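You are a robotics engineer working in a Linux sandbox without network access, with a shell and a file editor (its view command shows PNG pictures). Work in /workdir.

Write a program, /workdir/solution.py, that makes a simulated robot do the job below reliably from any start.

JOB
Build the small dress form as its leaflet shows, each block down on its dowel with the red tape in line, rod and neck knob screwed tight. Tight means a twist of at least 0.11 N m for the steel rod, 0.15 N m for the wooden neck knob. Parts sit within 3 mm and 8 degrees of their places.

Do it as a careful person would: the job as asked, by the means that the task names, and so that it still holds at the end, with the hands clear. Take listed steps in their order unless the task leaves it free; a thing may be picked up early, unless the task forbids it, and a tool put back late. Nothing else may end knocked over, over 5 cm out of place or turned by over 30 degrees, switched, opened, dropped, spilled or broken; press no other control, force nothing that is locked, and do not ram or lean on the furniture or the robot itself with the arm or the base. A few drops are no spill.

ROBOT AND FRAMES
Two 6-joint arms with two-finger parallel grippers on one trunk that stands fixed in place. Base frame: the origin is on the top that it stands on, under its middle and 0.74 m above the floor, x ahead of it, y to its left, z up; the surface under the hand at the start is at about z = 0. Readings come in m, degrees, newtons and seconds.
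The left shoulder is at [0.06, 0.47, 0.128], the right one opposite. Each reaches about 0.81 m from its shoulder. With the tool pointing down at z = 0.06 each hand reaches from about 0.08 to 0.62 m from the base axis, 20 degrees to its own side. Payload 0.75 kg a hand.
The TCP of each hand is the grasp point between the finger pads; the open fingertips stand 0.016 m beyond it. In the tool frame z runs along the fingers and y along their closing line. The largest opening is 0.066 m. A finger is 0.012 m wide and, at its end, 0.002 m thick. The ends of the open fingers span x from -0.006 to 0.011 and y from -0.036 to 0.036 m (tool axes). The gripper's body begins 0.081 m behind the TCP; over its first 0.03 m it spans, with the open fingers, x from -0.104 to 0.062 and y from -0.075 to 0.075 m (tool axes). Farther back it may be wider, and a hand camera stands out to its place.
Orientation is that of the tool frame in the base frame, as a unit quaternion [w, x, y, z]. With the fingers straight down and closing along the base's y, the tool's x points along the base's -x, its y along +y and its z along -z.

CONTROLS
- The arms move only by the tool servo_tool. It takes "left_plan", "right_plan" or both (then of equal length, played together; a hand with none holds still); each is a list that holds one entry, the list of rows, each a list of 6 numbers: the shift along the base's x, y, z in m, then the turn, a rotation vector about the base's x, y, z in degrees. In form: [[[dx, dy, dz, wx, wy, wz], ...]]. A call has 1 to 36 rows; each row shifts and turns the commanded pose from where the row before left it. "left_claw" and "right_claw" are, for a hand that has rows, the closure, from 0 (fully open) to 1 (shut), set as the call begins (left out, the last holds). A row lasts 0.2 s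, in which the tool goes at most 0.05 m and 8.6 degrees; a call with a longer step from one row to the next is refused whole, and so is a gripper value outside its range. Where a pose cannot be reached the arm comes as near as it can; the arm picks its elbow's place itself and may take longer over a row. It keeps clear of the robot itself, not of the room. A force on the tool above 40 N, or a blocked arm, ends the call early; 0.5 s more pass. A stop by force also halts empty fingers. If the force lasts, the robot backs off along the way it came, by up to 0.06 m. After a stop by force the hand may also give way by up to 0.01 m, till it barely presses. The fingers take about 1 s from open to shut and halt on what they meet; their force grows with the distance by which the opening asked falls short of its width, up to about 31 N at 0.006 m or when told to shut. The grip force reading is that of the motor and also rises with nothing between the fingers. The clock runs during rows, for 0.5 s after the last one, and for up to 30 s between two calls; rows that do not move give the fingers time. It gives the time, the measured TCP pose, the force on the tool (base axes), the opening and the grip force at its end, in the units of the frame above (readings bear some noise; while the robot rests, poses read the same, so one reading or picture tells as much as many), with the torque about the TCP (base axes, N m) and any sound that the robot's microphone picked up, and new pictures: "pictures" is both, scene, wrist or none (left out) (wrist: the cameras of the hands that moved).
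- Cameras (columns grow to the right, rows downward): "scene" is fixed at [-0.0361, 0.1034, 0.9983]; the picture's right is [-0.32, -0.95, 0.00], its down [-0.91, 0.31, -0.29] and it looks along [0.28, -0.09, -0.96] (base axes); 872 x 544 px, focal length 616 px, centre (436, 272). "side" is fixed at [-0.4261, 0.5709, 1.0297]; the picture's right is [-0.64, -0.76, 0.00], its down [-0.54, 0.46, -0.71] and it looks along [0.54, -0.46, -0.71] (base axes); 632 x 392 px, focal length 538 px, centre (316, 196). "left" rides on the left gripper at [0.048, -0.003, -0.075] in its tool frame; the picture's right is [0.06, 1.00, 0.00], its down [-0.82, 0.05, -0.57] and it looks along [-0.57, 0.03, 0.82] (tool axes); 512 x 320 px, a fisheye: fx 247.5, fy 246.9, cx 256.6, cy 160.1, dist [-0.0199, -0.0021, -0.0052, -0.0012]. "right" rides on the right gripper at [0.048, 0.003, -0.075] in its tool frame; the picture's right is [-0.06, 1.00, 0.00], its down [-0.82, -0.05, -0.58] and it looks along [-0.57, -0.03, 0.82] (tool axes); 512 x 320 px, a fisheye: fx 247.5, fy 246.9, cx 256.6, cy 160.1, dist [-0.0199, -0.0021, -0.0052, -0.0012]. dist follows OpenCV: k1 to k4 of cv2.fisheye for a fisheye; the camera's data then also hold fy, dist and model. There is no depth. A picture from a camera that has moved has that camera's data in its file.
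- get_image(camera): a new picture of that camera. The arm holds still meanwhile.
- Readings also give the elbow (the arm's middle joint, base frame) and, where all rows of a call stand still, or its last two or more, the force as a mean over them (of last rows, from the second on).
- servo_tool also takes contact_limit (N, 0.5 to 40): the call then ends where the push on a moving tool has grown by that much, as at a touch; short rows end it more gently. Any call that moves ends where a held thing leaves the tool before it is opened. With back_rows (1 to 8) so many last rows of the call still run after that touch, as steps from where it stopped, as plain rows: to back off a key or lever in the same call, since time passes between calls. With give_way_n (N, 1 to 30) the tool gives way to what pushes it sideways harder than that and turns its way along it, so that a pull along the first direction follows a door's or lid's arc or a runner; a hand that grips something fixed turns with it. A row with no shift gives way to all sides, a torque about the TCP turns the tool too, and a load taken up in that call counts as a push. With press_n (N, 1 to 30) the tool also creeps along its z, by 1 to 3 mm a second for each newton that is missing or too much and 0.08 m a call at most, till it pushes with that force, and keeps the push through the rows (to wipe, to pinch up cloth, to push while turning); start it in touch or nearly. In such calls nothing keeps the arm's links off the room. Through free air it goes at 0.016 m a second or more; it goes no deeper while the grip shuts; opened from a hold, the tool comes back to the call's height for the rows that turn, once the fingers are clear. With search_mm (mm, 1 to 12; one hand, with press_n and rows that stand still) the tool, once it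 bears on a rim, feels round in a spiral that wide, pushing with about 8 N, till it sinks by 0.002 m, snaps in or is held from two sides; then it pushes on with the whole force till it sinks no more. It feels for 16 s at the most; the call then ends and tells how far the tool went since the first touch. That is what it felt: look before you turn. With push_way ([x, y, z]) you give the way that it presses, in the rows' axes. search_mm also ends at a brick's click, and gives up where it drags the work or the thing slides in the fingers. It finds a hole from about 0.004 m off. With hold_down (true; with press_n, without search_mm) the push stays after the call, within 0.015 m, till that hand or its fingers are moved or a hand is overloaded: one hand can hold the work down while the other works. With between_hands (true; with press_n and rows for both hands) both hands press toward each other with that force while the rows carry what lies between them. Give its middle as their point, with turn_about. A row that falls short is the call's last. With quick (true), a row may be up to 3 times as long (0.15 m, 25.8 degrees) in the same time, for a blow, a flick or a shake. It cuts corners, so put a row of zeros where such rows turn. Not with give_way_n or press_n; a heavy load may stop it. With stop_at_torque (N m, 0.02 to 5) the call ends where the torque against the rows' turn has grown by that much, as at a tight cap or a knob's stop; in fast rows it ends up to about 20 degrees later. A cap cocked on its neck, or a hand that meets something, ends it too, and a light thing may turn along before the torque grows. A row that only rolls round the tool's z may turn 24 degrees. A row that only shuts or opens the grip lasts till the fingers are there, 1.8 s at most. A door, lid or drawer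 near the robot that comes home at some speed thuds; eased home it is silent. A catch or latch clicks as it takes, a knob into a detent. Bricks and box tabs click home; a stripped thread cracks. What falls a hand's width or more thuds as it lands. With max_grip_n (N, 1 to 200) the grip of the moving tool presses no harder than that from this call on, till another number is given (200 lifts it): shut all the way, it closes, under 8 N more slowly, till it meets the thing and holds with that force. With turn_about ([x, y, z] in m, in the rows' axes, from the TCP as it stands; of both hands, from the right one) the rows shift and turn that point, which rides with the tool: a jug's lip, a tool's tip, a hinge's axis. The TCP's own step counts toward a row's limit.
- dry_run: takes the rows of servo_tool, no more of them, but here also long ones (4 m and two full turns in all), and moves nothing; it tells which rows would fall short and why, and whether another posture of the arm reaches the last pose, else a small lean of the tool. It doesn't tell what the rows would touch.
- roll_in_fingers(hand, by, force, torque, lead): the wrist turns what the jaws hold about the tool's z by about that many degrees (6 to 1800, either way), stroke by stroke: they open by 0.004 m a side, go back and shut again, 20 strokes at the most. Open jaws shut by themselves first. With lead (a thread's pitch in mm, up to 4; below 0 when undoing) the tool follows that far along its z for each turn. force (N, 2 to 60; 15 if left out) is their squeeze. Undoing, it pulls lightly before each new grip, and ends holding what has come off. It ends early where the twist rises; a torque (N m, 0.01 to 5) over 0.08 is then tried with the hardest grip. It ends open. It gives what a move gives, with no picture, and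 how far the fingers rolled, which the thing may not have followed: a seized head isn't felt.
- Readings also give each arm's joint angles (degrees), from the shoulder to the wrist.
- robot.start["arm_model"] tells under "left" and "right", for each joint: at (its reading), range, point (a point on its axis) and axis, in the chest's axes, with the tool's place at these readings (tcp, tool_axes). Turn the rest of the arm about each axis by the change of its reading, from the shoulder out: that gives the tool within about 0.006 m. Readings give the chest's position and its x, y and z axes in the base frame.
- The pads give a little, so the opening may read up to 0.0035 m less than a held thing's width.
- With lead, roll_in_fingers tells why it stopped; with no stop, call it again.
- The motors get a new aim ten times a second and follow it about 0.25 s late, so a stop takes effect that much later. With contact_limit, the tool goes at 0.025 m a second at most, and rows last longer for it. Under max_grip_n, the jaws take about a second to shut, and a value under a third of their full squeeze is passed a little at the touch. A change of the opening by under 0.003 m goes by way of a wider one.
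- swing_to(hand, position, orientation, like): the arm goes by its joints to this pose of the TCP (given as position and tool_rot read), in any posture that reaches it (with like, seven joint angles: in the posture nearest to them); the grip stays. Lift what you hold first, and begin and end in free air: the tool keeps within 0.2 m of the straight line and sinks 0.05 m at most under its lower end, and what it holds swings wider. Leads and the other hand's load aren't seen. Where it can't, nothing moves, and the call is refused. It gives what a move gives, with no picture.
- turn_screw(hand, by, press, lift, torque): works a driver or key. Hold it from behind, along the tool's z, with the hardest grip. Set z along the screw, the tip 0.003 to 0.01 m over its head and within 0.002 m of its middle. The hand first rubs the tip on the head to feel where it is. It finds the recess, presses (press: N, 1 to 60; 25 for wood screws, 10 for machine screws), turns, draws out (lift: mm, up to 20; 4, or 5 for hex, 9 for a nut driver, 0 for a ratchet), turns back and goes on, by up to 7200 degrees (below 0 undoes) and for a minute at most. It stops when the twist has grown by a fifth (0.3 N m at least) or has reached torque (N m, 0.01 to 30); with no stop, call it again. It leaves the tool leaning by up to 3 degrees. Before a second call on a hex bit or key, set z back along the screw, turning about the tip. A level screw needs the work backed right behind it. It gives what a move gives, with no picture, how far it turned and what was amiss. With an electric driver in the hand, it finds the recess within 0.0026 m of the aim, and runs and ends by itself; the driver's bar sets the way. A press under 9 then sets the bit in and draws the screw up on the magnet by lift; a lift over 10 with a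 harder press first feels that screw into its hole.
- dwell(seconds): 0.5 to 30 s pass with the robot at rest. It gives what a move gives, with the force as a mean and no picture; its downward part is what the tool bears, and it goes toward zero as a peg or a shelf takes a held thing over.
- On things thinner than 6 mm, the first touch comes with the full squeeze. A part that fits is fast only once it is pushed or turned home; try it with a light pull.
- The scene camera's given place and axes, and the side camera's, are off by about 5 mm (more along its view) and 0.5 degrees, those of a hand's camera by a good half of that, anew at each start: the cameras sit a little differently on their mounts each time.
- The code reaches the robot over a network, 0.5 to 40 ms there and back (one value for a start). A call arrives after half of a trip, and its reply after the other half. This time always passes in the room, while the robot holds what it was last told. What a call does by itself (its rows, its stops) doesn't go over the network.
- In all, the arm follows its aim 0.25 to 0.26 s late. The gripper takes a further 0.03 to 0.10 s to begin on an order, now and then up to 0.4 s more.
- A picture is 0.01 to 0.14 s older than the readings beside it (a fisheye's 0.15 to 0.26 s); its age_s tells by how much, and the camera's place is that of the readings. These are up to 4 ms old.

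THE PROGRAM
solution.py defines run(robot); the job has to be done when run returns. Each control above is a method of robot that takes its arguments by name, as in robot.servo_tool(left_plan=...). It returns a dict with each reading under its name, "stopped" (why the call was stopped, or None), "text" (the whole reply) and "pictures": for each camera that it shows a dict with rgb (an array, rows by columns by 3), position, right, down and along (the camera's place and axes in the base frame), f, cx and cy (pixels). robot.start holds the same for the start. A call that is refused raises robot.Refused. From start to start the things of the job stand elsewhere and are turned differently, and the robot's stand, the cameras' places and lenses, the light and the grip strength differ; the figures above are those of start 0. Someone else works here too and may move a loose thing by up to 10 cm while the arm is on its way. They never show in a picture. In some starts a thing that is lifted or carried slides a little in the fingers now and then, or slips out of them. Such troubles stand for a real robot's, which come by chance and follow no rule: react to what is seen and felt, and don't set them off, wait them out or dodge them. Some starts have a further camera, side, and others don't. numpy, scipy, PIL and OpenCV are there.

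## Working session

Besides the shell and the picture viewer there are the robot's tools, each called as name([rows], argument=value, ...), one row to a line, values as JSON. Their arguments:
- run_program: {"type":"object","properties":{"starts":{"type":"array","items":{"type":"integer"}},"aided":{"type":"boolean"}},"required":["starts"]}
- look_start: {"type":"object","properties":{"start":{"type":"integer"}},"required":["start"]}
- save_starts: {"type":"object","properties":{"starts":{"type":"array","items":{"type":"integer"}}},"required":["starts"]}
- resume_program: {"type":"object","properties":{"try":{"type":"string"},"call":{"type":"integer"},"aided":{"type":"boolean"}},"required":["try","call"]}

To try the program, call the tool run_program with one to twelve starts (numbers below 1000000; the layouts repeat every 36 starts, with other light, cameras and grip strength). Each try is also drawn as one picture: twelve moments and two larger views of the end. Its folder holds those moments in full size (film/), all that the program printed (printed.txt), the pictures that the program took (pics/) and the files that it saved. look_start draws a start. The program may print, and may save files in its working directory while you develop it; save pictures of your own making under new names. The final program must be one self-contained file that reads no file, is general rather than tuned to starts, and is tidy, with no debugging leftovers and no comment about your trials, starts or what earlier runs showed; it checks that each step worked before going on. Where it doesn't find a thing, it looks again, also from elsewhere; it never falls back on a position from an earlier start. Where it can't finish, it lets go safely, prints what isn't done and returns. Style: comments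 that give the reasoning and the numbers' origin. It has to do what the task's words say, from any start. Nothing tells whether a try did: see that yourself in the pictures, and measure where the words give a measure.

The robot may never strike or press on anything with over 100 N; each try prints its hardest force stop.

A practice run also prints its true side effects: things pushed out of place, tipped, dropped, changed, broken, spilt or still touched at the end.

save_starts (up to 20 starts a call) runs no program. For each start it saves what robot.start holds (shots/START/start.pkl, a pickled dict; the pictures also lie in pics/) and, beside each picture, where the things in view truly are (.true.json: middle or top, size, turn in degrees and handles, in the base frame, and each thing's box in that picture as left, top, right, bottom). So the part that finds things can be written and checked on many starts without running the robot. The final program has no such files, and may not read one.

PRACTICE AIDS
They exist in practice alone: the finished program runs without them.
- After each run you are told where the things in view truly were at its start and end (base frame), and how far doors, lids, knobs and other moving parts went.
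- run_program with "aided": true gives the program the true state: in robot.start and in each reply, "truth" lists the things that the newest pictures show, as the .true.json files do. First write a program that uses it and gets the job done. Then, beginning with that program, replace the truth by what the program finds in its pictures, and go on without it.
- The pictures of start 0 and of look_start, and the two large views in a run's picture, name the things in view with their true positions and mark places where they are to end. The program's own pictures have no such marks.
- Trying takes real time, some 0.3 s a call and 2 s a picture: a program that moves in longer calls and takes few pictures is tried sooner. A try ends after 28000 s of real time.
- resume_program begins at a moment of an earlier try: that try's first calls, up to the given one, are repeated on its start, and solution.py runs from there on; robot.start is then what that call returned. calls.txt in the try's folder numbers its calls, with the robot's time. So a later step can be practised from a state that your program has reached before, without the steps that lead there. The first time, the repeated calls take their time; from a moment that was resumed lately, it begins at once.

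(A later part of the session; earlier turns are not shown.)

```bash
cd /workdir; cat src/e_sight.py src/e_spot.py
```

```text
# ---------------------------------------------------------------- fitting a part to pictures

def in_sight(view, shape, pose, points, others):
    """Which of a part's points are in the picture and not behind itself, the others or an arm."""
    places = carry(pose, points)
    toward, seen = unit(view.eye - places), view.shows(places)
    steps = np.array([0.002, 0.005, 0.009, 0.014, 0.02, 0.028, 0.04])[:, None]
    seen &= ~shape.contains(points[:, None] + steps * (toward @ pose[:3, :3])[:, None]).any(1)
    for other in others:
        nearest = ((other.middle - places) * toward).sum(1)
        if length(places + nearest.clip(0)[:, None] * toward - other.middle).min(initial=1) < 0.07:
            along = np.maximum(nearest[:, None] + np.linspace(-0.045, 0.045, 10), 0.003)
            probes = carry(inverse(other.pose), places[:, None] + along[..., None] * toward[:, None])
            seen &= ~other.shape.contains(probes).any(1)
    return seen


def picked(view, pixels):
    flat = pixels.reshape(len(pixels), -1, 2).astype(np.float32)
    colours = cv2.remap(view.rgb, flat, None, cv2.INTER_LINEAR, borderMode=cv2.BORDER_REPLICATE)
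    return colours.reshape(pixels.shape[:-1] + (3,)).astype(np.float32)


def edge_evidence(view, shape, pose, others, reach):
    """Looks across each edge that should show, `reach` pixels to either side.

    Gives for each edge: its weight, its shift (pixels) per shift and turn of the part about its
    middle and, step by step, the strength (0 to 1) and exact offset of a colour change there."""
    toward = carry(inverse(pose), view.eye[None]) - shape.edges[:, 0]
    facing = (shape.edges[:, 2:] @ toward[..., None])[..., 0] > 0
    edges = shape.edges[np.where(shape.drawn, facing.any(1), facing[:, 0] != facing[:, 1])]
    edges = edges[in_sight(view, shape, pose, edges[:, 0], others)]
    if not len(edges):
        return None
    places, span = carry(pose, edges[:, 0]), edges[:, 1] @ pose[:3, :3].T
    pixels = view.pixels(places + 1e-4 * np.eye(4, 3)[:, None])
    pixels, slopes = pixels[3], (pixels[:3] - pixels[3]) / 1e-4
    along = np.einsum('ink,ni->nk', slopes, span)
    size = length(along)
    across = unit(along)[:, ::-1] * [1, -1]
    push = np.einsum('ink,nk->ni', slopes, across)
    lever = np.c_[push, np.radians(np.cross(places - (pose @ shift(z=shape.height / 2))[:3, 3], push))]
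    offsets = np.arange(-reach - 2, reach + 3)
    lanes = unit(along)[:, None] * (np.clip(size, 2, 8)[:, None] * np.linspace(-0.4, 0.4, 4))[..., None]
    colours = picked(view, (pixels[:, None] + offsets[:, None] * across[:, None])[:, :, None] + lanes[:, None])
    # Hue counts more than brightness, which shadows and the weave change as well.
    colours = colours @ np.float32([[0.33, 1.6, 0.8], [0.33, -1.6, 0.8], [0.33, 0, -1.6]])
    mean = colours.mean(2)
    change = length(mean[:, 2:] - mean[:, :-2])
    before, here, after = change[:, :-2], change[:, 1:-1], change[:, 2:]
    askew = length(colours[:, 2:-2, 3] - colours[:, 2:-2, 0]) * 2.5 / np.clip(size, 2, 8)[:, None]
    strength = here ** 2 / (here ** 2 + 4 * askew ** 2 + (5 + 0.06 * mean[:, 2:-2, 0]) ** 2)
    strength *= (here > before) & (here >= after)
    exact = offsets[2:-2] + np.clip(0.5 * (after - before) / (2 * here - before - after + 1e-6), -1, 1)
    return np.minimum(size, 6) / 6, lever, strength, exact


def fit(shape, pose, views, doubt, others=(), rounds=4):
    """Lays the part's edges over those in the pictures. Returns the pose and the share that match.

    doubt is how far off the given pose may be: shifts and turns about the part's middle, in the
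    base's axes. The first round searches that range at random; the later ones only refine."""
    lift = shift(z=shape.height / 2)
    given = middle = pose @ lift
    doubt, dice = np.maximum(doubt, 1e-6), np.random.default_rng(0)
    for k in range(rounds):
        sharpest = max((v.camera.focal[0] / length(v.eye - middle[:3, 3]) for v in views), default=0)
        reach = 5 if k else int(np.clip(4 + 2.5 * doubt[:3].max() * sharpest, 6, 40))
        found = [edge_evidence(view, shape, middle @ inverse(lift), others, reach) for view in views]
        if not any(found):
            return pose, 0.0
        weight, lever, strength, exact = (np.concatenate(c) for c in zip(*filter(None, found)))
        rows, step = np.arange(len(weight)), np.zeros(6)
        for spread in () if k else (1, 0.4, 0.15):
            blur = max(1.0, 0.12 * spread * reach)
            pull = np.pad(cv2.GaussianBlur(strength, (0, 1), blur) * 2.5 * blur, ((0, 0), (1, 1))).clip(0, 1)
            tries = step + np.r_[np.zeros((1, 6)), dice.normal(size=(300, 6)) * doubt * spread]
            columns = np.clip(tries @ lever.T + reach + 1.5, 0, 2 * reach + 2).astype(int)
            step = tries[np.argmax(pull[rows, columns] @ weight / weight.sum() - 0.002 * length(tries / doubt) ** 2)]
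        for blur in (1.5, 1.2, 1.0, 1.0):
            match = strength * np.exp(-0.5 * ((exact - (lever @ step)[:, None]) / blur) ** 2)
            best = match.argmax(1)
            trusted = lever.T * weight * match[rows, best] / 0.5 ** 2
            step = np.linalg.solve(trusted @ lever + np.diag(doubt ** -2),
                                   trusted @ exact[rows, best] - between(given, middle) / doubt ** 2)
        middle = nudge(middle, step)
    if not shape.is_block:  # a turn about its own axis does not show, so none is reported
        middle = middle @ turn(Z, -between(given, middle)[3:] @ middle[:3, Z])
    return middle @ inverse(lift), match[rows, best] @ weight / (weight.sum() + 2)


# ------------------------------------------------------------------- finding the loose parts

CELL = 0.003
TABLE_GRID = np.stack(np.meshgrid(np.arange(-0.06, 0.6, CELL), np.arange(-0.6, 0.6, CELL), 0.0,
                                  indexing='ij'), -1)[:, :, 0]
BOARD_SIZES, BOARD_HEIGHT = ((0.24, 0.24), (0.2, 0.16)), 0.012
SINK = 0.002  # table and boards are modelled this much lower, so that the fingertips may come close
TABLE = Solid(shift(z=-0.5 - SINK), (4, 4, 1))
LEAFLET_LEAN = 30
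# The share of edges that match is mostly 0.5 to 0.85 for the right part, under 0.45 for a wrong
# one, and under 0.25 where there is none.
SURE_FIT, FAIR_FIT, POOR_FIT = 0.5, 0.4, 0.33
# Tints (see below) against the table top's, and how far they scatter.
MATERIALS = {'linen': (0.13, -0.21, -0.5), 'walnut': (0.32, -0.25, -1.1),
             'black': (0.04, 0.01, -1.0), 'brass': (0.33, -1.0, -0.9)}
SCATTER = np.array([0.15, 0.25, 0.7])


def tints(rgb):
    """Logarithms of red over green, blue over green and brightness: exposure and cast only add to them."""
    return np.log(rgb + np.float32(8)) @ np.float32([[1, 0, 1 / 3], [-1, -1, 1 / 3], [0, 1, 1 / 3]])


def table_tint(view):
    """The tint of the pale grey table in this view, or None if it shows too little of it."""
    points = TABLE_GRID[40:130:3, 70:330:3].reshape(-1, 3)
    seen = tints(picked(view, view.pixels(points)))[view.shows(points)]
    seen = seen[(length(seen[:, :2]) < 0.25) & (seen[:, 2] > 4.4)]
    return np.median(seen, 0) if len(seen) > 30 else None


def worth(view, points):
    """How well the view shows these points from above, 0 to 1."""
    toward = view.eye - points
    return view.shows(points) * np.clip(view.camera.focal[0] * toward[..., Z] / length(toward) ** 2 / 700, 0, 1)


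def top_view(views, z):
    """The tints in the plane at that height, as the median of the views. What lies in it is sharp."""
    points = TABLE_GRID + (0, 0, z)
    weights, seen = [], []
    for view in views:
        table = table_tint(view)
        if table is not None:
            burnt_out = table[2] > 5.53
            weights.append(np.float32(worth(view, points) * (0.3 if burnt_out else 1)))
            seen.append(tints(picked(view, view.pixels(points))) - table)
    if not seen:
        raise Trouble('no picture shows the table')
    share = weights = np.array(weights)
    seen = np.array(seen)
    for _ in range(4):
        median = np.einsum('vij,vijc->ijc', share, seen) / (share.sum(0)[..., None] + 1e-6)
        share = weights / (0.1 + length(seen - median))
    return median


def blurred(plane, width):
    return cv2.GaussianBlur(np.float32(plane), (0, 0), width / CELL)


def peaks(plane, spacing, count):
    """The cells of the highest peaks."""
    size = 2 * int(spacing / CELL) + 1
    cells = np.argwhere((plane >= cv2.dilate(plane, np.ones((size, size)))) & (plane > 0))
    return [tuple(cell) for cell in sorted(cells, key=lambda cell: -plane[tuple(cell)])[:count]]


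def find_boards(plane, area):
    """The poses at which the boards' rectangles cover the most tan and the least of anything else."""
    tan, boards = np.float32(area * np.clip((plane[..., 0] - plane[..., 1]) / 0.5, 0, 1) - 0.5), []
    reach = np.stack(np.meshgrid(*[np.arange(-55, 56) * CELL] * 2, 0.0, indexing='ij'), -1)[:, :, 0]
    for size in BOARD_SIZES:
        options = []
        for yaw in range(-20, 21, 2):
            cover = cv2.filter2D(tan, -1, np.float32(Solid(turn(Z, yaw), size + (1,)).distance(reach) < 0))
            options.append((cover.max(), yaw, *TABLE_GRID.reshape(-1, 3)[cover.argmax(), :2]))
        _, yaw, x, y = max(options)
        boards.append(Solid(shift(x, y, -SINK) @ turn(Z, yaw), size + (2 * BOARD_HEIGHT,)))
        tan[boards[-1].distance(TABLE_GRID) < 0.05] = -0.5
    return boards


def find_leaflet(features):
    """The x of the leaflet's lower edge: its print gives the most features that share a leaning plane."""
    x, _, z = features[(features[:, X] > 0.25) & (np.abs(features[:, Z] - 0.14) < 0.12)].T
    feet = x - np.tan(np.radians(LEAFLET_LEAN)) * z
    if len(feet) < 20:
        raise Trouble('the leaflet is not in the pictures')
    near = np.abs(feet - feet[:, None]) < 0.01
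    return np.median(feet[near[near.sum(1).argmax()]])


def find_clothes(plane, boards):
    """The heaps of clothes: wide patches of strong colour off the boards."""
    coloured = (length(plane[..., :2]) > 0.45) & (beside(TABLE_GRID, boards) > 0.01)
    return [Solid(shift(*TABLE_GRID[cell]), (0.18, 0.18, 0.12), 0.09)
            for cell in peaks(blurred(coloured, 0.04) - 0.55, 0.08, 4)]


def beside(points, solids):
    return np.min([solid.distance(points) for solid in solids], 0)


def resembles(seen, material):
    return np.exp(-0.5 * length((seen - MATERIALS[material]) / SCATTER) ** 2)


def leads(views, area, boards):
    """Places that may be parts: dark spots of a bore's size and, for each material, blobs of its
    colour that stand out from their ground."""
    levels = np.arange(BOARD_HEIGHT, 0.061, 0.008)
    planes = [top_view(views, z) for z in levels]
    dark = np.array([blurred(plane[..., 2], 0.007) - blurred(plane[..., 2], 0.0025) for plane in planes])
    bores = [TABLE_GRID[cell] + (0, 0, levels[dark[:, cell[0], cell[1]].argmax()])
             for cell in peaks((dark.max(0) - 0.1) * area, 0.02, 12)]
    inside, odd = beside(TABLE_GRID, boards), []
    for ground in (inside < 0, inside > 0):
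        usual = np.median(planes[0][ground & area if (ground & area).any() else area], 0)
        plain = ground & (length(planes[0] - usual) < 0.25)
        usual = ((blurred(planes[0] * plain[..., None], 0.04) + 0.01 * usual)
                 / (blurred(plain, 0.04)[..., None] + 0.01))
        odd.append(length((planes[0] - usual) * (2, 2, 1)))
    odd = np.where(np.abs(inside) < 0.005, np.min(odd, 0), np.where(inside < 0, *odd)).clip(0, 0.6) * area
    blobs = {}
    for material in MATERIALS:
        like = blurred(odd * resembles(planes[0], material), 0.03 if material == 'black' else 0.008)
        blobs[material] = [TABLE_GRID[cell] + (0, 0, BOARD_HEIGHT * (inside[cell] < 0))
                           for cell in peaks(like - 0.05, 0.02, 14)]
    return bores, blobs


def likeness(shape, pose, views, others):
    """How much the part's sides have their material's colour in the pictures, 0 to 1."""
    seen = []
    for view in views:
        spots, table = shape.spots, table_tint(view)
        spots = spots[(unit(carry(inverse(pose), view.eye[None]) - spots[:, 0]) * spots[:, 1]).sum(1) > 0.3, 0]
        spots = spots[in_sight(view, shape, pose, spots, others)]
        if len(spots) and table is not None:
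            seen.append(tints(picked(view, view.pixels(carry(pose, spots)))) - table)
    return resembles(np.median(np.vstack(seen), 0), shape.material) if seen else 0.5


def best_views(views, point, count):
    around = point + 0.02 * np.r_[np.eye(3), -np.eye(3)]
    ranked = sorted(((worth(view, around).mean(), view) for view in views), key=lambda pair: -pair[0])
    return [view for value, view in ranked[:count] if value > 0]


def contest(guesses, views, others, spread, ground=None):
    """Fits the guessed (part, pose) pairs in rounds, each with fewer of them and more views.

    Returns (score, part, pose) for those that last to the end. The wrong colour costs up to 0.15,
    and so does each 5 mm by which the part would float over the ground or be sunk in it."""
    def judged(part, pose):
        pose, score = fit(part.shape, pose, views[:count], doubt, others, rounds)
        if ground:
            score -= 30 * max(0, abs(beside(carry(pose, part.shape.edges[:, 0]), ground).min()) - 0.005)
        return score, part, pose

    for count, doubt, rounds, kept in ((4, [spread] * 3 + [12, 12, 18], 1, 0.3),
                                       (6, [0.003] * 3 + [10] * 3, 2, 0.4), (9, [0.002] * 3 + [6] * 3, 3, 1)):
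        results = sorted((judged(*guess) for guess in guesses), key=lambda result: -result[0])
        guesses = [result[1:] for result in results[:max(3, int(kept * len(results)))]]
    return [(score - 0.15 * (1 - likeness(part.shape, pose, views, others)), part, pose)
            for score, part, pose in results]


def resting_poses(shape, place):
    """The ways in which the part can rest with its wide end at this place: standing, lying, upturned."""
    yaws = turn(Z, np.arange(0, 360, 10 if shape.height > 0.1 else 45))
    level = yaws if shape.is_block else yaws[:1]
    lying = shift(z=shape.depth) @ yaws @ turn(X, 90) @ shift(z=-min(shape.height / 2, shape.depth))
    poses = [level]
    if shape.material != 'black':
        poses += [lying, shift(z=shape.height) @ level @ turn(X, 180)]
    if shape.is_block:
        poses.append(lying @ turn(Z, 180))
    return shift(*place) @ np.concatenate(poses)


def find_parts(parts, views, area, boards):
    """Gives a pose to those of the parts that have none and are in the pictures."""
    def known():
        return [part for part in parts if part.pose is not None]

    def taken(point, margin):
        return any(beside(point, part.solids()) < margin for part in known())

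    def accept(least):
        for score, part, pose in sorted(results, key=lambda result: -result[0]):
            middle = (pose @ shift(z=part.shape.height / 2))[:3, 3]
            if score > least and part.pose is None and not taken(middle, 0.004):
                part.pose = pose

    bores, blobs = leads(views, area, boards)
    results = []
    for bore in bores:
        guesses = [(part, shift(*bore) @ turn(Z, yaw) @ shift(z=-part.shape.height))
                   for part in parts[2:-1] if part.pose is None and -0.012 < bore[Z] - part.shape.height < 0.024
                   for yaw in range(0, 360, 60 if part.shape.is_block else 360)]
        if not taken(bore, 0.004):
            results += contest(guesses, best_views(views, bore, 9), known(), 0.003, boards + [TABLE])
    accept(SURE_FIT)
    for material, places in blobs.items():
        for place in places:
            guesses = [(part, pose) for part in parts if part.pose is None and part.shape.material == material
                       for pose in resting_poses(part.shape, place)]
            if not taken(place + (0, 0, 0.01), 0.004):
                results += contest(guesses, best_views(views, place, 9), known(), 0.005, boards + [TABLE])
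                accept(SURE_FIT)
    accept(POOR_FIT)
```

```bash
cd /workdir; cat solution.py; cat tools/ph.py tools/dev.py tools/ed.py tools/lg.sh; cat tools/t_plan.py; nproc; free -g
```

```text
import os; os.environ['OMP_NUM_THREADS']=os.environ['OPENBLAS_NUM_THREADS']='1'
import sys; sys.path.insert(0,'/workdir/tools')
from ph import *
def run(robot):
    rb=Logged(robot,2900);B=Build(rb)
    try:
        B.get_bearings();save(B,'bearings')
        for f,p in B.steps():
            B.persist(f,p);save(B,f.__name__+' '+p.name)
    except Exception:
        import traceback;traceback.print_exc(file=sys.stdout)
import sys,pickle,glob; sys.path.insert(0,'/workdir/tools')
from dev import *
for f in sorted(glob.glob('/workdir/src/*.py')): exec(compile(open(f).read(),f,'exec'))
from mont import montage
np.set_printoptions(suppress=True,linewidth=200,precision=1)
MM=np.array([1e3,1e3,1e3,1,1,1])
FOOT,ROD,RISER,KNOB,NECK='dress form foot','steel rod','turned wooden riser','wooden neck knob','neck piece'
LONG={'foot':FOOT,'rod':ROD,'riser':RISER,'neck knob':KNOB}
def true_pose(part,T):
    t=T.get(LONG.get(part.name,part.name))
    return None if t is None else shift(*t['centre'])@turn(Z,t['yaw'])@shift(z=-t['size'][2]/2)
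def screens(arms,cam):
    b=np.vstack([a.balls(laden=False) for a in arms])
    if cam.arm: b=b[length(b[:,:3]-(cam.arm.tool@cam.mount)[:3,3])>b[:,3]+.012]
    return b
def overlay(view,shape,pose,others=(),size=240,margin=1.25,flip=True,extra=()):
    toward = carry(inverse(pose), view.eye[None]) - shape.edges[:, 0]
    facing = (shape.edges[:, 2:] @ toward[..., None])[..., 0] > 0
    e = shape.edges[np.where(shape.drawn, facing.any(1), facing[:, 0] != facing[:, 1])]
    ok=in_sight(view, shape, pose, e[:, 0], others)
    p=view.pixels(carry(pose,e[:,0]));q=np.clip(p[e[:,0,2]<.06],0,view.camera.size);c=(q.max(0)+q.min(0))/2;r=max((q.max(0)-q.min(0)).max()/2*margin,10);s=size/2/r*(-1 if flip and view.camera.arm else 1)
    M=np.array([[s,0,size/2-s*c[0]],[0,s,size/2-s*c[1]]])
    im=cv2.warpAffine(np.uint8(255*(view.rgb[...,::-1]/255)**.75),M,(size,size),flags=cv2.INTER_CUBIC)
    for x in (p[ok]-c)*s+size/2: cv2.circle(im,tuple(np.int32(x*16).tolist()),10,(255,0,255),-1,cv2.LINE_AA,4)
    for o in extra:
        f=(o.shape.edges[:,2:]@(carry(inverse(o.pose),view.eye[None])-o.shape.edges[:,0])[...,None])[...,0]>0
        e=o.shape.edges[np.where(o.shape.drawn,f.any(1),f[:,0]!=f[:,1])]
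        for x in np.clip((view.pixels(carry(o.pose,e[:,0]))-c)*s+size/2,-9,9e3): cv2.circle(im,tuple(np.int32(x*16).tolist()),8,(0,255,0),-1,cv2.LINE_AA,4)
    return im
def old_views(n):
    s0=pickle.load(open(f'/workdir/shots/{n}/start.pkl','rb'))
    class RB: start=s0
    A={h:Arm(RB,h) for h in('left','right')};cams={h:a.camera for h,a in A.items()};cams['scene']=Camera('scene',s0['pictures']['scene'])
    off,mounts,P,jit=pickle.load(open(f'/workdir/runs/006_start{n}/cal.pkl','rb'))
    for h in A: A[h].offsets=off[h]
    for c in cams: cams[c].mount_error=between(cams[c].given_mount,mounts[c])
    L=pickle.load(open(f'/workdir/runs/006_start{n}/log.pkl','rb'))[:73]
    if n==0: L+=[d for d in pickle.load(open('/workdir/runs/005_start0/log.pkl','rb')) if d['cam'] in A]
    V=[]
    for d,j in zip(L,jit):
        for a in A.values(): a.read(d)
        c=cams[d['cam']];v=View(c,d['pictures'][d['cam']]['rgb'],screens(A.values(),c));v.jitter=j;v.place();v.truth={t['name']:t for t in d.get('truth',[])};V.append(v)
    return A,V
def replay(run,upto=10**6):
    """Views of a logged run, calibrated on its first 25."""
    run=glob.glob('/workdir/runs/'+run)[0];C=load(run)
    class RB: start=unpack(C[0][2])
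    B=Bench(RB);cams={a.hand:a.camera for a in B.arms};cams['scene']=B.scene;V=[];T={}
    for n,(name,k,r) in enumerate(C[:upto]):
        T={**T,**{t['name']:t for t in r.get('truth',[])}}
        if 'left_position' in r:
            for a in B.arms: a.read(r)
        if name=='get_image' and k['camera'] in cams:
            c=cams[k['camera']];v=View(c,unpack(r)['pictures'][c.name]['rgb'],screens(B.arms,c));v.n=n;v.truth=T;v.state={a.hand:(a.motors,a.opening) for a in B.arms};V.append(v)
    un=[a.offsets for a in B.arms]+[c.mount_error for c in cams.values()]+[v.jitter for v in V[:25]]
    if os.path.exists(run+'/cal2.pkl'):
        val,B.points=pickle.load(open(run+'/cal2.pkl','rb'))
        for u,x in zip(un,val): u[:]=x
    else: B.points=calibrate(V[:25]);pickle.dump((un,B.points),open(run+'/cal2.pkl','wb'))
    for v in V:
        v.place();v.corners=None
        for a in B.arms: a.motors,a.opening=v.state[a.hand]
        v.screens=screens(B.arms,v.camera)
    return B,V

def _snap(s,part,pose,views):
    if not hasattr(s.robot,'n'): return
    ims=[overlay(v,part.shape,pose,s.known(part),size=300,margin=1.5,extra=s.known(part)[:2]) for v in views[:5]]
    cv2.imwrite(f'snap{s.robot.n:04d}_{part.name[:6].replace(" ","_")}.jpg',np.hstack(ims))
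def _versus(s,part,pose):
    t=getattr(s.robot,'T',{});a,f=t.get(LONG.get(part.name,part.name)),t.get(FOOT)
    if not a or not f or s.parts[0].pose is None: return ''
    d=((pose@shift(z=part.shape.top/2))[:3,3]-s.parts[0].pose[:3,3]-np.subtract(a['centre'],f['centre'])-[0,0,.017])*1e3
    return f"vs truth {d} yaw {wrapped(yaw_of(pose)-a['yaw'])*part.shape.is_block:.0f} tilt {lean_of(pose):.0f}/{a['tilt']}"
def _tell(s,arm,text,part=None):
    r=s.robot.last;part=part or arm.held;o=''
    if 'truth' in s.robot.start and TELL:
        s.robot.get_image(camera=arm.other.hand if abs(arm.other.angles-PARKED).max()>10 else arm.hand);T=s.robot.T;a,f=T[LONG.get(part.name,part.name)],T[FOOT]
        o=f"true {np.subtract(a['centre'],f['centre'])[:2]*1e3} z {a['foot_top_z'][0]} yaw {a['yaw']} tilt {a['tilt']} rod {T[ROD]['yaw']} foot {f['yaw']} {f['tilt']}"
    print('     ',text,(arm.tool[:3,3]-s.parts[0].pose[:3,3])*1e3,'q6',arm.angles[5].round(),r[arm.hand+'_contact_force'],r[arm.hand+'_moment'],arm.opening,o)
def _yaws(s,yaw):
    T=getattr(s.robot,'T',{});return [round(wrapped(T[p.name]['yaw']-yaw)) for p in s.mounted if p.shape.is_block and p.name in T]
Bench.true_yaws=_yaws
TELL=True
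Bench.snap,Bench.versus,Bench.tell=_snap,_versus,_tell
def save(B,tag):
    rb=B.robot
    for x in(B,*B.arms): x.robot=None
    pickle.dump((vars(B),rb.T),open(f'state{rb.n}.pkl','wb'))
    for x in(B,*B.arms): x.robot=rb
    print(f'== {tag} call {rb.n} sim {rb.t:.0f} real {time.time()-rb.t0:.0f} cpu {time.process_time():.0f} rss {__import__("resource").getrusage(0).ru_maxrss>>10}')
def restore(rb,run,n):
    B=Build(rb);d,rb.T=pickle.load(open(glob.glob(f'/workdir/runs/{run}/state{n}.pkl')[0],'rb'));rb.n=n
    for p,q in zip(B.parts,d['parts']): p.pose=q.pose
    B.mounted={p:d['mounted'][q] for p,q in zip(B.parts,d['parts']) if q in d['mounted']}
    for k in('yaw','turned','arms','scene','boards','fixtures','area'): setattr(B,k,d[k])
    for a in B.arms: a.robot=rb
    return B
"""Dev wrapper: watchdog + a log of every call."""
import os,sys,pickle,threading,time,cv2
def watchdog(sec):
    def die():
        print('WATCHDOG');sys.stdout.flush();os._exit(1)
    t=threading.Timer(sec,die);t.daemon=True;t.start()
def notes(r): return [l for l in r['text'].split('\n') if not l.startswith(('t:','left_','right_','chest','left joints','right joints','truth','taken','stops so far'))]
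def pack(r):
    r={k:v for k,v in r.items() if k not in('scene','side','left','right')}
    if r.get('pictures'): r['pictures']={c:{**p,'rgb':cv2.imencode('.png',p['rgb'],[cv2.IMWRITE_PNG_COMPRESSION,1])[1]} for c,p in r['pictures'].items()}
    return r
def unpack(r):
    r=dict(r)
    if r.get('pictures'): r['pictures']={c:{**p,'rgb':cv2.imdecode(p['rgb'],1)} for c,p in r['pictures'].items()}
    return r
def load(run):
    out=[]
    with open(run+'/calls.pkl','rb') as f:
        for _ in range(100000):
            try: out.append(pickle.load(f))
            except Exception: break
    return out
class Logged:
    def __init__(s,robot,limit):
        watchdog(limit); s.real=sys.stdout; sys.stdout=open('out.txt','w',buffering=1)
        s.robot=robot;s.start=robot.start;s.Refused=robot.Refused;s.f=open('calls.pkl','wb');s.n=0;s.last=robot.start;s.T={};s.t0=time.time();s.t=0
        pickle.dump(('start',{},pack(robot.start)),s.f)
    def __getattr__(s,name):
        def call(**k):
            r=getattr(s.robot,name)(**k);s.n+=1;s.last=r if 'left_position' in r else s.last;s.T.update({t['name']:t for t in r.get('truth',[])});s.t=r.get('t',s.t)
            pickle.dump((name,k,pack(r)),s.f);s.f.flush()
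            if r['stopped'] or notes(r): print(f'   [{s.n}] {name}:',r['stopped'],notes(r))
            return r
        return call
    def true(s,name):
        for t in s.last.get('truth',[]):
            if t['name']==name: return t
def sub(p,*prs):
    p='/workdir/'+p;s=open(p).read()
    for a,b in zip(prs[::2],prs[1::2]):
        assert a in s,a
        s=s.replace(a,b)
    open(p,'w').write(s)
def span(p,a,b,new):
    p='/workdir/'+p;s=open(p).read();i=s.index(a);j=s.index(b,i) if b else len(s)
    open(p,'w').write(s[:i]+new+s[j:])
#!/bin/bash
# lg.sh run from to : compact log
sed -n "/$2/,/$3/p" /workdir/runs/$1/out.txt | grep -v settle | sed 's/  */ /g; s/\[ /[/g; s/np.float64//; s/ q6.* true/ true/' | awk '/register/{r=r " " substr($2,1,1) $3;next}{print substr($0,1,175) r; r=""}'
import os; os.environ['OMP_NUM_THREADS']=os.environ['OPENBLAS_NUM_THREADS']='1'
from ph import *
import ph,io,contextlib
from lay import truth
s0=pickle.load(open('/workdir/shots/0/start.pkl','rb'))
class RB: start=last=s0
def send(s,aims,**o):
    s.aim=aims[-1];s.motors=s.angles_for(s.aim);s.rows=getattr(s,'rows',0)+len(aims)
    if s.hand+'_claw' in o: s.opening=(1-o[s.hand+'_claw'])*.066
    return o.get('stop_at_torque',0)>.1
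Arm.send=send;ph.SOFTNESS=0*SOFTNESS;ph.FRICTION_LAG=0*FRICTION_LAG
class Sim(Build):
    def look(s,*c): return []
    def refit(s,*a,**k): pass
    def measure_hold(s,*a,**k): pass
    def check_grip(s,arm,p=None): arm.opening=(p or arm.held).width
    def survey(s,*v): pass
    def registered(s,*v): return [0]*2
    def locate(s,*v,**k): return s.seat(s.foot),1
    def swing(s,arm,t): Build.swing(s,arm,t);return .3*(arm.opening<.03)
    def steer(s,arm,pose,*a,**k):
        up=pose[2,3]-(arm.tool@arm.hold)[2,3]
        if up>.0075 and arm.held in(s.rod,s.knob): return -up
        return Build.steer(s,arm,pose,*a,**k)
    def pick(s,arm,part,g): s.log+=arm.hand[0].upper();Build.pick(s,arm,part,g)
def make(n,seed=0):
    T=truth(n);B=Sim(RB);B.log='';rg=np.random.default_rng(seed)
    ph.calibrate=lambda v:0;ph.find_leaflet=lambda f:T['dress form leaflet']['centre'][0]-.1;ph.top_view=lambda *a:0
    lf=np.array(T['dress form leaflet']['centre'])
    T.setdefault('block board',dict(centre=lf+[-.235,.25,0],yaw=-90,size=[.24,.24]));T.setdefault('stem board',dict(centre=lf+[-.231,-.219,0],yaw=-90,size=[.16,.2]))
    ph.find_boards=lambda *a:[Solid(shift(*T[k]['centre'][:2],-SINK)@turn(Z,T[k]['yaw']),T[k]['size'][:2]+[.024]) for k in('block board','stem board')]
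    ph.find_clothes=lambda *a:[Solid(shift(*(lf[:2]+d)),(.18,.18,.12),.09) for d in([.0,.36],[.03,-.35],[-.15,.62])]
    B.get_bearings()
    for p in B.parts:
        t=T.get(LONG.get(p.name,p.name))
        if t is None: B.log+=f'({p.name}?)';continue
        tl=t['tilt'];c=[shift(*t['centre'])@turn(Z,d)@turn(X,tl)@turn(Z,t['yaw']-d)@shift(z=-p.shape.top/2) for d in rg.uniform(0,360,60)]
        p.pose=max(c,key=lambda q:round(beside(carry(q,p.shape.edges[:,0]),B.boards+[TABLE]).min(),3))
    return B
if __name__=='__main__':
  for n in map(int,sys.argv[1:]):
    t0=time.time()
    with contextlib.redirect_stdout(io.StringIO()) as f:
      B=make(n%36,n)
      for f,p in B.steps():
        B.log+=' '
        if p.pose is None: B.mount(p);continue
        try: f(p)
        except Trouble as e:
            B.log+=f'[{f.__name__} {p.name}: {e}]'
            if p is B.foot: break
            p.pose=B.seat(p);B.mount(p)
            for a in B.arms: a.held=None;a.motors=PARKED*1.
    print(n,B.log,f'{time.time()-t0:.0f}s',sum(a.rows for a in B.arms),flush=True)
2
               total        used        free      shared  buff/cache   available
Mem:               3           0           3           0           0           3
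Swap:              0           0           0
```

```bash
cd /workdir; tools/lg.sh 022_start36 '== thread shoulder' 'ZZZ' | cut -c1-220 | head -70; ls runs/022_start36 | head -80
```

```text
calls.pkl
calls.txt
film
film.png
out.txt
pics
printed.txt
snap0149_rod.jpg
snap0163_rod.jpg
snap0337_riser.jpg
snap0352_riser.jpg
snap0372_hip_bl.jpg
snap0439_hip_bl.jpg
snap0454_hip_bl.jpg
snap0471_hip_bl.jpg
snap0491_high_h.jpg
snap0523_high_h.jpg
snap0538_high_h.jpg
snap0553_high_h.jpg
snap0578_waist_.jpg
snap0595_waist_.jpg
snap0621_bust_b.jpg
snap0639_bust_b.jpg
snap0651_bust_b.jpg
snap0670_should.jpg
snap0699_should.jpg
snap0723_should.jpg
snap0735_should.jpg
snap0747_should.jpg
snap0762_should.jpg
snap0774_should.jpg
snap0786_should.jpg
snap0801_should.jpg
snap0810_should.jpg
snap0819_should.jpg
snap0828_should.jpg
snap0837_should.jpg
solution.py
state128.pkl
state317.pkl
state357.pkl
state476.pkl
state558.pkl
state600.pkl
state656.pkl
state80.pkl
```

```bash
cd /workdir; tools/lg.sh 022_start36 '== thread bust' 'ZZZ' | cut -c1-200 | grep -v steer | head -50; grep -n "refit shoulder" runs/022_start36/out.txt | head; cat runs/022_start36/printed.txt | tail -30 | cut -c1-250
```

```text
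== thread bust block call 656 sim 1116 real 1967 cpu 102 rss 240
 fetch shoulder block left -38.0 [288.7 145.5 11.3] (array([282., 174., 12.]), (0.0))
 refit shoulder block 0.49 [0.5 -0.7 1.4 0. 0. 3.3]
 gripped shoulder block 0.0407 0.037725 [-0.3 0.8 -0.8 -0.1 -0.1 -0.1]
 hold shoulder block [0.59, 0.57, 0.49, 0.22, 0.33] [-1.2 0.9 -2.3 1.5 2.2 -1.3] vs truth [-1.3 -1. 0.3] yaw 180 tilt 2/1
 refit shoulder block 0.48 [0.9 -0.9 1.6 -0. -0. 1.9]
 fetch shoulder block left 55.0 [282.5 172.6 13.6] None
 refit shoulder block 0.43 [-0.6 1.6 -2.5 0. 0. -1.4]
 gripped shoulder block 0.0419 0.037725 [-1.7 1.6 -1.2 0.1 0.4 0.1]
 hold shoulder block [0.47, 0.36, 0.41, 0.13, 0.16] [2.9 3. 0.2 -0.3 -0.9 1.2] vs truth [0.5 -0.8 1.3] yaw -178 tilt 1/2 l0.32 s0.55 r0.61 r0.59
 hold shoulder block [0.53, 0.25, 0.52, 0.16, 0.18] [-1.5 -0.3 -2.5 -2.6 2.5 -1.8] vs truth [0.1 0.4 -1.2] yaw 180 tilt 4/2 l0.37 s0.39 r0.47 r0.53 r0.5
 above 6.8 seat 0.228 [-1.3 0.4 266.9] true [1. 0.] z 0.234 yaw 126.0 tilt 2 rod -58.0 foot 109.0 0
 yaw 0.59 -4.2 [6, 3, 1, 0]
 hold shoulder block [0.55, 0.28, 0.26, 0.17, 0.17] [-0. 0.5 -0.8 0.7 -0.3 -2. ] vs truth [0.3 -0.8 -1.9] yaw 178 tilt 1/2 l0.35 s0.5 r0.56 r0.64
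 above 7.1 seat 0.228 [-1.6 -0.6 267.9] true [1. 1.] z 0.235 yaw 124.0 tilt 2 rod -58.0 foot 109.0 0
 yaw 0.6 -0.4 [5, 3, 1, 0]
 hold shoulder block [0.47, 0.41, 0.22, 0.16, 0.14] [2.4 -0.4 0.4 0.4 -1.6 2. ] vs truth [1.6 -1.8 -1.7] yaw 179 tilt 2/2 l0.46 s0.42 r0.61 r0.64
 above 7.3 seat 0.228 [-1.9 -1.2 267.7] true [1. 1.] z 0.235 yaw 131.0 tilt 2 rod -58.0 foot 109.0 0
 yaw 0.59 1.3 [5, 2, 0, -1]
 hold shoulder block [0.6, 0.5, 0.27, 0.14, 0.16] [-1.9 0.6 -0.1 -1.2 1.2 -1.5] vs truth [0.2 -0.7 -1. ] yaw 178 tilt 2/2 l0.36 s0.34 r0.63 r0.64 r0.58
 above 7.0 seat 0.228 [-1.5 -0.3 267.7] true [1. 1.] z 0.235 yaw 120.0 tilt 2 rod -58.0 foot 109.0 0
 yaw 0.6 0.4 [3, 1, -2, -3]
 hold shoulder block [0.42, 0.26, 0.2, 0.17, 0.13] [1.1 0.5 -0.8 -0.8 -1.1 -1.3] vs truth [0.4 -0.5 -1.6] yaw 177 tilt 3/2 l0.5 s0.48 r0.57 r0.61
 above 6.4 seat 0.228 [-1.8 -1.8 267.9] true [1. 1.] z 0.234 yaw 137.0 tilt 2 rod -58.0 foot 109.0 0
 yaw 0.59 -0.7 [4, 2, 0, -2]
 hold shoulder block [0.42, 0.37, 0.26, 0.15, 0.12] [-1.6 0.5 1.3 1.6 2.2 1.2] vs truth [0.6 0.2 0.2] yaw 178 tilt 2/2 l0.45 s0.33 r0.61 r0.61
 above 8.2 seat 0.228 [-1.3 -1.3 268.4] true [1. 0.] z 0.235 yaw 118.0 tilt 2 rod -58.0 foot 109.0 0
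 yaw 0.59 -0.5 [3, 1, -1, -2]
shoulder block, attempt 1: the shoulder block stays 8 mm above its seat
 refit foot 0.85 [0.8 -0.5 -0. 0. 0. 0. ]
 on form shoulder block 0.66 [2. -0.1 4.2 -3.1 0.4 172.3]
shoulder block, attempt 2: no hand can get at the shoulder block
 refit foot 0.86 [0. -0. -0. 0. 0. 0.]
 on form shoulder block 0.62 [2.8 0.1 4.3 -4.3 0.6 171.9]
shoulder block, attempt 3: no hand can get at the shoulder block
 refit foot 0.86 [-0. -0. -0. 0. 0. 0.]
 on form shoulder block 0.65 [2.9 0.3 4.3 -4. 0.4 172. ]
shoulder block, attempt 4: no hand can get at the shoulder block
 refit foot 0.86 [0. -0. -0. 0. 0. 0.]
 on form shoulder block 0.61 [2.5 0. 4.3 -3.7 0.4 172.6]
shoulder block, attempt 5: no hand can get at the shoulder block
 refit foot 0.86 [-0. 0. -0. 0. 0. 0.]
 on form shoulder block 0.65 [2.9 0.1 4.4 -4. 0.6 172. ]
shoulder block, attempt 6: no hand can get at the shoulder block
Traceback (most recent call last):
 File "solution.py", line 9, in run
 B.persist(f,p);save(B,f.__name__+' '+p.name)
 ~~~~~~~~~^^^^^
 File "/workdir/src/h_build.py", line 410, in persist
 raise Hopeless('six attempts failed')
7:      refit shoulder block 0.53 [ 0.9 -0.   0.   0.1 -3.4  0.3]
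20:      refit shoulder block 0.55 [ 0.5  0.3 -0.   0.  -0.  -0.1]
28:      refit shoulder block 0.55 [-0.  0. -0. -0.  0. -0.]
115:      refit shoulder block 0.49 [-0.1  0.1 -0.7 -0.  -0.   0.4]
122:      refit shoulder block 0.49 [ 0.1  0.1 -0.1  0.   0.  -0.1]
236:      refit shoulder block 0.49 [ 0.5 -0.7  1.4  0.   0.   3.3]
240:      refit shoulder block 0.48 [ 0.9 -0.9  1.6 -0.  -0.   1.9]
242:      refit shoulder block 0.43 [-0.6  1.6 -2.5  0.   0.  -1.4]
```

View /workdir/runs/022_start36/snap0723_should.jpg

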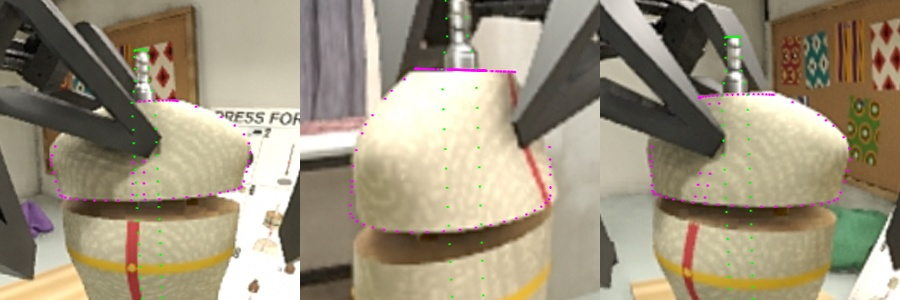

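```bash
cd /workdir; tools/lg.sh 022_start46 '== thread riser' 'ZZZ' | cut -c1-190 | grep -v "steer" | grep -v "refit [fwsbr]" | head -120
```

```text
== thread riser call 311 sim 515 real 857 cpu 39 rss 239
 fetch hip block left -38.0 [324.1 192.6 8.6] (array([102., 66., 0.]), (0.0))
 refit hip block 0.6 [0.6 0.1 0.5 -0. -0. -0.5]
 gripped hip block 0.0547 0.05632 [0.1 -0.2 0.2 -0.1 -0. -0.1]
 hold hip block [0.65, 0.51, 0.49, 0.37, 0.49] [1.4 0.5 0.4 -0.1 0.2 0.4] vs truth [0.6 -0.2 1.4] yaw -0 tilt 0/1
 refit hip block 0.67 [0.2 -0. -1.5 -0. -0. -0.6]
 fetch hip block left 55.0 [101.3 64. -1.5] None
 refit hip block 0.61 [-1. 0.1 0.4 0. 0. -0.9]
 gripped hip block 0.0548 0.05632 [-0.4 0.4 0.3 0.1 -0.3 -0.2]
 [343] servo_tool: stopped in row 10 (left hand): the held thing left the tool; the commanded pose is now the measured one ['stopped in row 10 (left hand): the held thing left
hip block, attempt 1: the left arm stopped: stopped in row 10 (left hand): the held thing left the tool; the commanded pose is now the measured one
 refit high hip block 0.67 [-0.2 -0.1 0.8 -0. -0. 0.1]
 refit neck piece 0.14 [-7.7 -5.6 -1.1 0. 0. 0. ]
 refit neck piece 0.21 [-3. -0.4 0.4 20.6 -2.4 0. ]
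 refit neck knob 0.52 [-0.4 -0.6 -0.4 0. 0. -0. ]
 refit hip block 0.67 [0.6 -0.1 0.1 -0.1 -1.3 -0.1]
 refit high hip block 0.67 [-0. -0. 0. 0. -0. 0.]
 refit neck knob 0.52 [0. -0. -0.1 0. -0. -0. ]
 fetch hip block left 55.0 [110.8 72.7 -2.9] None
 refit hip block 0.61 [0.4 0.1 1.5 0. 0. -0.4]
 gripped hip block 0.0545 0.05632 [0.5 0.7 0.3 -0.1 -0.1 0.2]
 hold hip block [0.44, 0.18, 0.44, 0.08, 0.12] [-1.1 -2.2 -4.2 -2.5 -2.3 3.1] vs truth [3.1 -3.1 2.5] yaw 1 tilt 3/0 l0.09 s0.05 r0.58 r0.41 r0.58
 hold hip block [0.48, 0.21, 0.36, 0.08, 0.11] [4.9 -4. -1.5 1. 1.5 6.6] vs truth [8.4 -7.3 1.2] yaw 8 tilt 1/3 l0.18 s0.25 r0.63 r0.43 r0.63
 hold hip block [0.45, 0.44, 0.35, 0.07, 0.08] [-0.9 1.7 1.3 0.6 0.7 0.3] vs truth [7.5 -5.8 1.7] yaw 7 tilt 1/2 l0.25 s0.01 r0.58 r0.54 r0.6
 hold hip block [0.43, 0.15, 0.3, 0.06, 0.11] [0.3 -0.1 -0.9 -1.4 -1.7 0.3] vs truth [7.5 -5.6 1.7] yaw 8 tilt 3/1 l0.24 s0.02 r0.6 r0.53 r0.46
 hold hip block [0.45, 0.16, 0.36, 0.07, 0.1] [-0.1 -0. -0.1 0.2 0.8 -0. ] vs truth [7.8 -5.5 0.9] yaw 8 tilt 1/3 l0.24 s0.04 r0.62 r0.5 r0.57
hip block, attempt 2: the hip block does not go onto the rod
 hold hip block [0.59, 0.31, 0.36, 0.15, 0.22] [-6. -1.2 -1.6 -1.1 2.1 -9.6] vs truth [2.3 0.4 0.9] yaw -2 tilt 2/2
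 refit hip block 0.63 [-1. 0.2 -1.5 0. 0. 1.4]
 fetch hip block left 55.0 [120.8 65.8 -1.5] None
 refit hip block 0.61 [0.1 0.1 -0. 0. 0. 0.1]
 gripped hip block 0.0548 0.05632 [0.1 1.5 -0.2 0.2 -0. 0.2]
 hold hip block [0.39, 0.17, 0.21, 0.13, 0.12] [-4.2 0.6 -2.9 -0.5 0.5 -0.4] vs truth [2.7 -0.1 -2.7] yaw -1 tilt 1/1 l0.45 s0.11 r0.66 r0.45
 hold hip block [0.41, 0.24, 0.36, 0.2, 0.18] [1.3 -2.4 2.9 -0.9 0.1 3.5] vs truth [1.9 -1. 0.2] yaw 2 tilt 1/1 l0.49 s0.87 r0.67 r0.55
 above 2.2 seat 0.078 [4.9 3.7 109.1] true [-1. 0.] z 0.079 yaw 53.0 tilt 1 rod -47.0 foot -9.0 0
 yaw 0.47 2.2 [-1]
== thread hip block call 522 sim 867 real 1440 cpu 70 rss 239
 fetch high hip block left 55.0 [228.2 277.5 10.8] None
 refit high hip block 0.67 [1.2 -0.1 -1.3 0. 0. 0.6]
 gripped high hip block 0.0502 0.04806 [-0.4 -0.7 0.3 0.1 -0. -0.2]
 hold high hip block [0.44, 0.2, 0.36, 0.09, 0.12] [-3. -0.2 -2. -0.9 -1.1 -0.1] vs truth [2.7 -1.6 0.4] yaw 0 tilt 2/2 l0.26 s0.03 r0.55 r0.49 r0.58
 hold high hip block [0.41, 0.28, 0.41, 0.13, 0.18] [1.6 0.9 -1.9 2.2 -3.8 0.1] vs truth [0.7 -0.6 -1.3] yaw -0 tilt 3/0 l0.41 s0.65 r0.53 r0.46
 above -0.3 seat 0.116 [5. 2.6 147.8] true [-1. 0.] z 0.117 yaw 55.0 tilt 0 rod -47.0 foot -9.0 0
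 yaw 0.52 -0.6 [0, 0]
== thread high hip block call 567 sim 958 real 1589 cpu 77 rss 239
 fetch waist block left 0.0 [108.3 257.4 8.5] (array([192., 264., 12.]), (0.0))
 gripped waist block 0.0422 0.0422 [0.5 -1. 1.5 0. 0. 0.1]
 hold waist block [0.67, 0.44, 0.26, 0.32, 0.25] [-0.2 0.3 -0.2 0.1 0.4 0.4] vs truth [1.8 0.5 1. ] yaw 0 tilt 1/0
 fetch waist block left 55.0 [191.7 264.1 10.2] None
 gripped waist block 0.0427 0.0422 [0.2 -0.8 0.9 -0.1 -0.1 -0.1]
 hold waist block [0.55, 0.23, 0.39, 0.17, 0.18] [-4.4 -1.7 -1.1 -1.9 -2.4 2.6] vs truth [-0.3 -0.6 -1.3] yaw 3 tilt 3/1 l0.38 s0.18 r0.65 r0.62 r0.61
 hold waist block [0.51, 0.39, 0.47, 0.14, 0.16] [1.8 1.6 -0.5 2.9 0.3 -4.3] vs truth [-0. 0.5 -1.6] yaw -1 tilt 3/2 l0.62 s0.67 r0.61 r0.53
 above -0.1 seat 0.148 [7.2 2.4 176.9] true [0. -1.] z 0.149 yaw 50.0 tilt 2 rod -47.0 foot -9.0 0
 yaw 0.49 0.4 [-1, 0, -3]
== thread waist block call 630 sim 1072 real 1787 cpu 90 rss 239
 fetch bust block left 55.0 [324.7 314.4 11.1] None
 gripped bust block 0.0532 0.057 [0.3 -0.5 0.7 0. -0. 0. ]
 hold bust block [0.34, 0.18, 0.17, 0.18, 0.18] [-6.2 0.3 3.9 -0.9 -1.8 1.4] vs truth [-0.4 1.7 0.1] yaw 6 tilt 2/3 l0.61 s0.12 r0.51 r0.66
 hold bust block [0.41, 0.18, 0.28, 0.18, 0.18] [-2.4 2.6 1.1 3.7 2.8 -3. ] vs truth [-1.2 3.4 1.2] yaw 3 tilt 4/3 l0.41 s0.26 r0.54 r0.49
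 hold bust block [0.42, 0.27, 0.3, 0.16, 0.16] [3. -1.4 -0.2 -1.3 -2.5 -2. ] vs truth [-0.6 2.3 0.6] yaw 1 tilt 3/2 l0.43 s0.56 r0.68 r0.63
 above 2.2 seat 0.183 [10.3 1.9 211.5] true [2. -3.] z 0.183 yaw 51.0 tilt 2 rod -47.0 foot -9.0 0
 yaw 0.42 -0.3 [-1, 0, -3, -3]
== thread bust block call 686 sim 1173 real 1947 cpu 99 rss 239
 fetch shoulder block left 70.0 [199.1 129. 8.3] None
 gripped shoulder block 0.0422 0.037725 [-0.4 0.7 0.8 -0. -0.1 -0.1]
 hold shoulder block [0.59, 0.28, 0.29, 0.17, 0.24] [-7.3 1.4 -0. 1.6 1.5 0.9] vs truth [-1.7 2.5 -1.4] yaw 1 tilt 2/0 l0.34 s0.56 r0.69 r0.64
 hold shoulder block [0.6, 0.6, 0.46, 0.23, 0.22] [0.4 -0.4 0.1 -1.1 1.3 0.7] vs truth [-1.7 2.3 -0.6] yaw 2 tilt 2/2 l0.38 s0.6 r0.66 r0.66
 hold shoulder block [0.54, 0.54, 0.57, 0.13, 0.23] [1.1 -0.2 -0.5 1.7 -0.6 -0. ] vs truth [0.5 1.9 -2.1] yaw 2 tilt 2/3 l0.36 s0.62 r0.7 r0.57
 hold shoulder block [0.46, 0.43, 0.27, 0.18, 0.21] [1.6 -0.5 1.2 1.3 -0.4 -1.8] vs truth [1.2 1.1 -0.8] yaw 0 tilt 1/2 l0.51 s0.42 r0.51 r0.6
 above 8.2 seat 0.228 [7.2 4.6 262.2] true [1. -2.] z 0.235 yaw 52.0 tilt 2 rod -47.0 foot -9.0 0
 yaw 0.57 -1.3 [1, 2, -1, -1]
 hold shoulder block [0.52, 0.44, 0.34, 0.16, 0.21] [-0.6 0.3 -0.7 1.2 -0.9 0.7] vs truth [-0.4 0.5 -1. ] yaw 1 tilt 1/2 l0.52 s0.41 r0.54 r0.61
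 above 3.0 seat 0.228 [7.5 5.3 257.5] true [1. -1.] z 0.231 yaw 53.0 tilt 2 rod -47.0 foot -9.0 0
 yaw 0.47 -0.9 [2, 3, 0, 0, 2]
== thread shoulder block call 768 sim 1316 real 2200 cpu 112 rss 239
 refit neck knob 0.56 [-0.2 0.2 -0.2 -0. -0. 0. ]
 refit neck piece 0.7 [0. -0.4 -0. -1.4 0. -0. ]
 refit neck knob 0.56 [0. -0. -0. 0. -0. -0.]
neck piece, attempt 1: no hand can get hold of the neck piece where it is
neck piece, attempt 2: no hand can get hold of the neck piece where it is
neck piece, attempt 3: no hand can get hold of the neck piece where it is
neck piece, attempt 4: no hand can get hold of the neck piece where it is
neck piece, attempt 5: no hand can get hold of the neck piece where it is
neck piece, attempt 6: no hand can get hold of the neck piece where it is
Traceback (most recent call last):
 File "solution.py", line 9, in run
 B.persist(f,p);save(B,f.__name__+' '+p.name)
 ~~~~~~~~~^^^^^
 File "/workdir/src/h_build.py", line 410, in persist
 raise Hopeless('six attempts failed')
ph.Hopeless: six attempts failed
```

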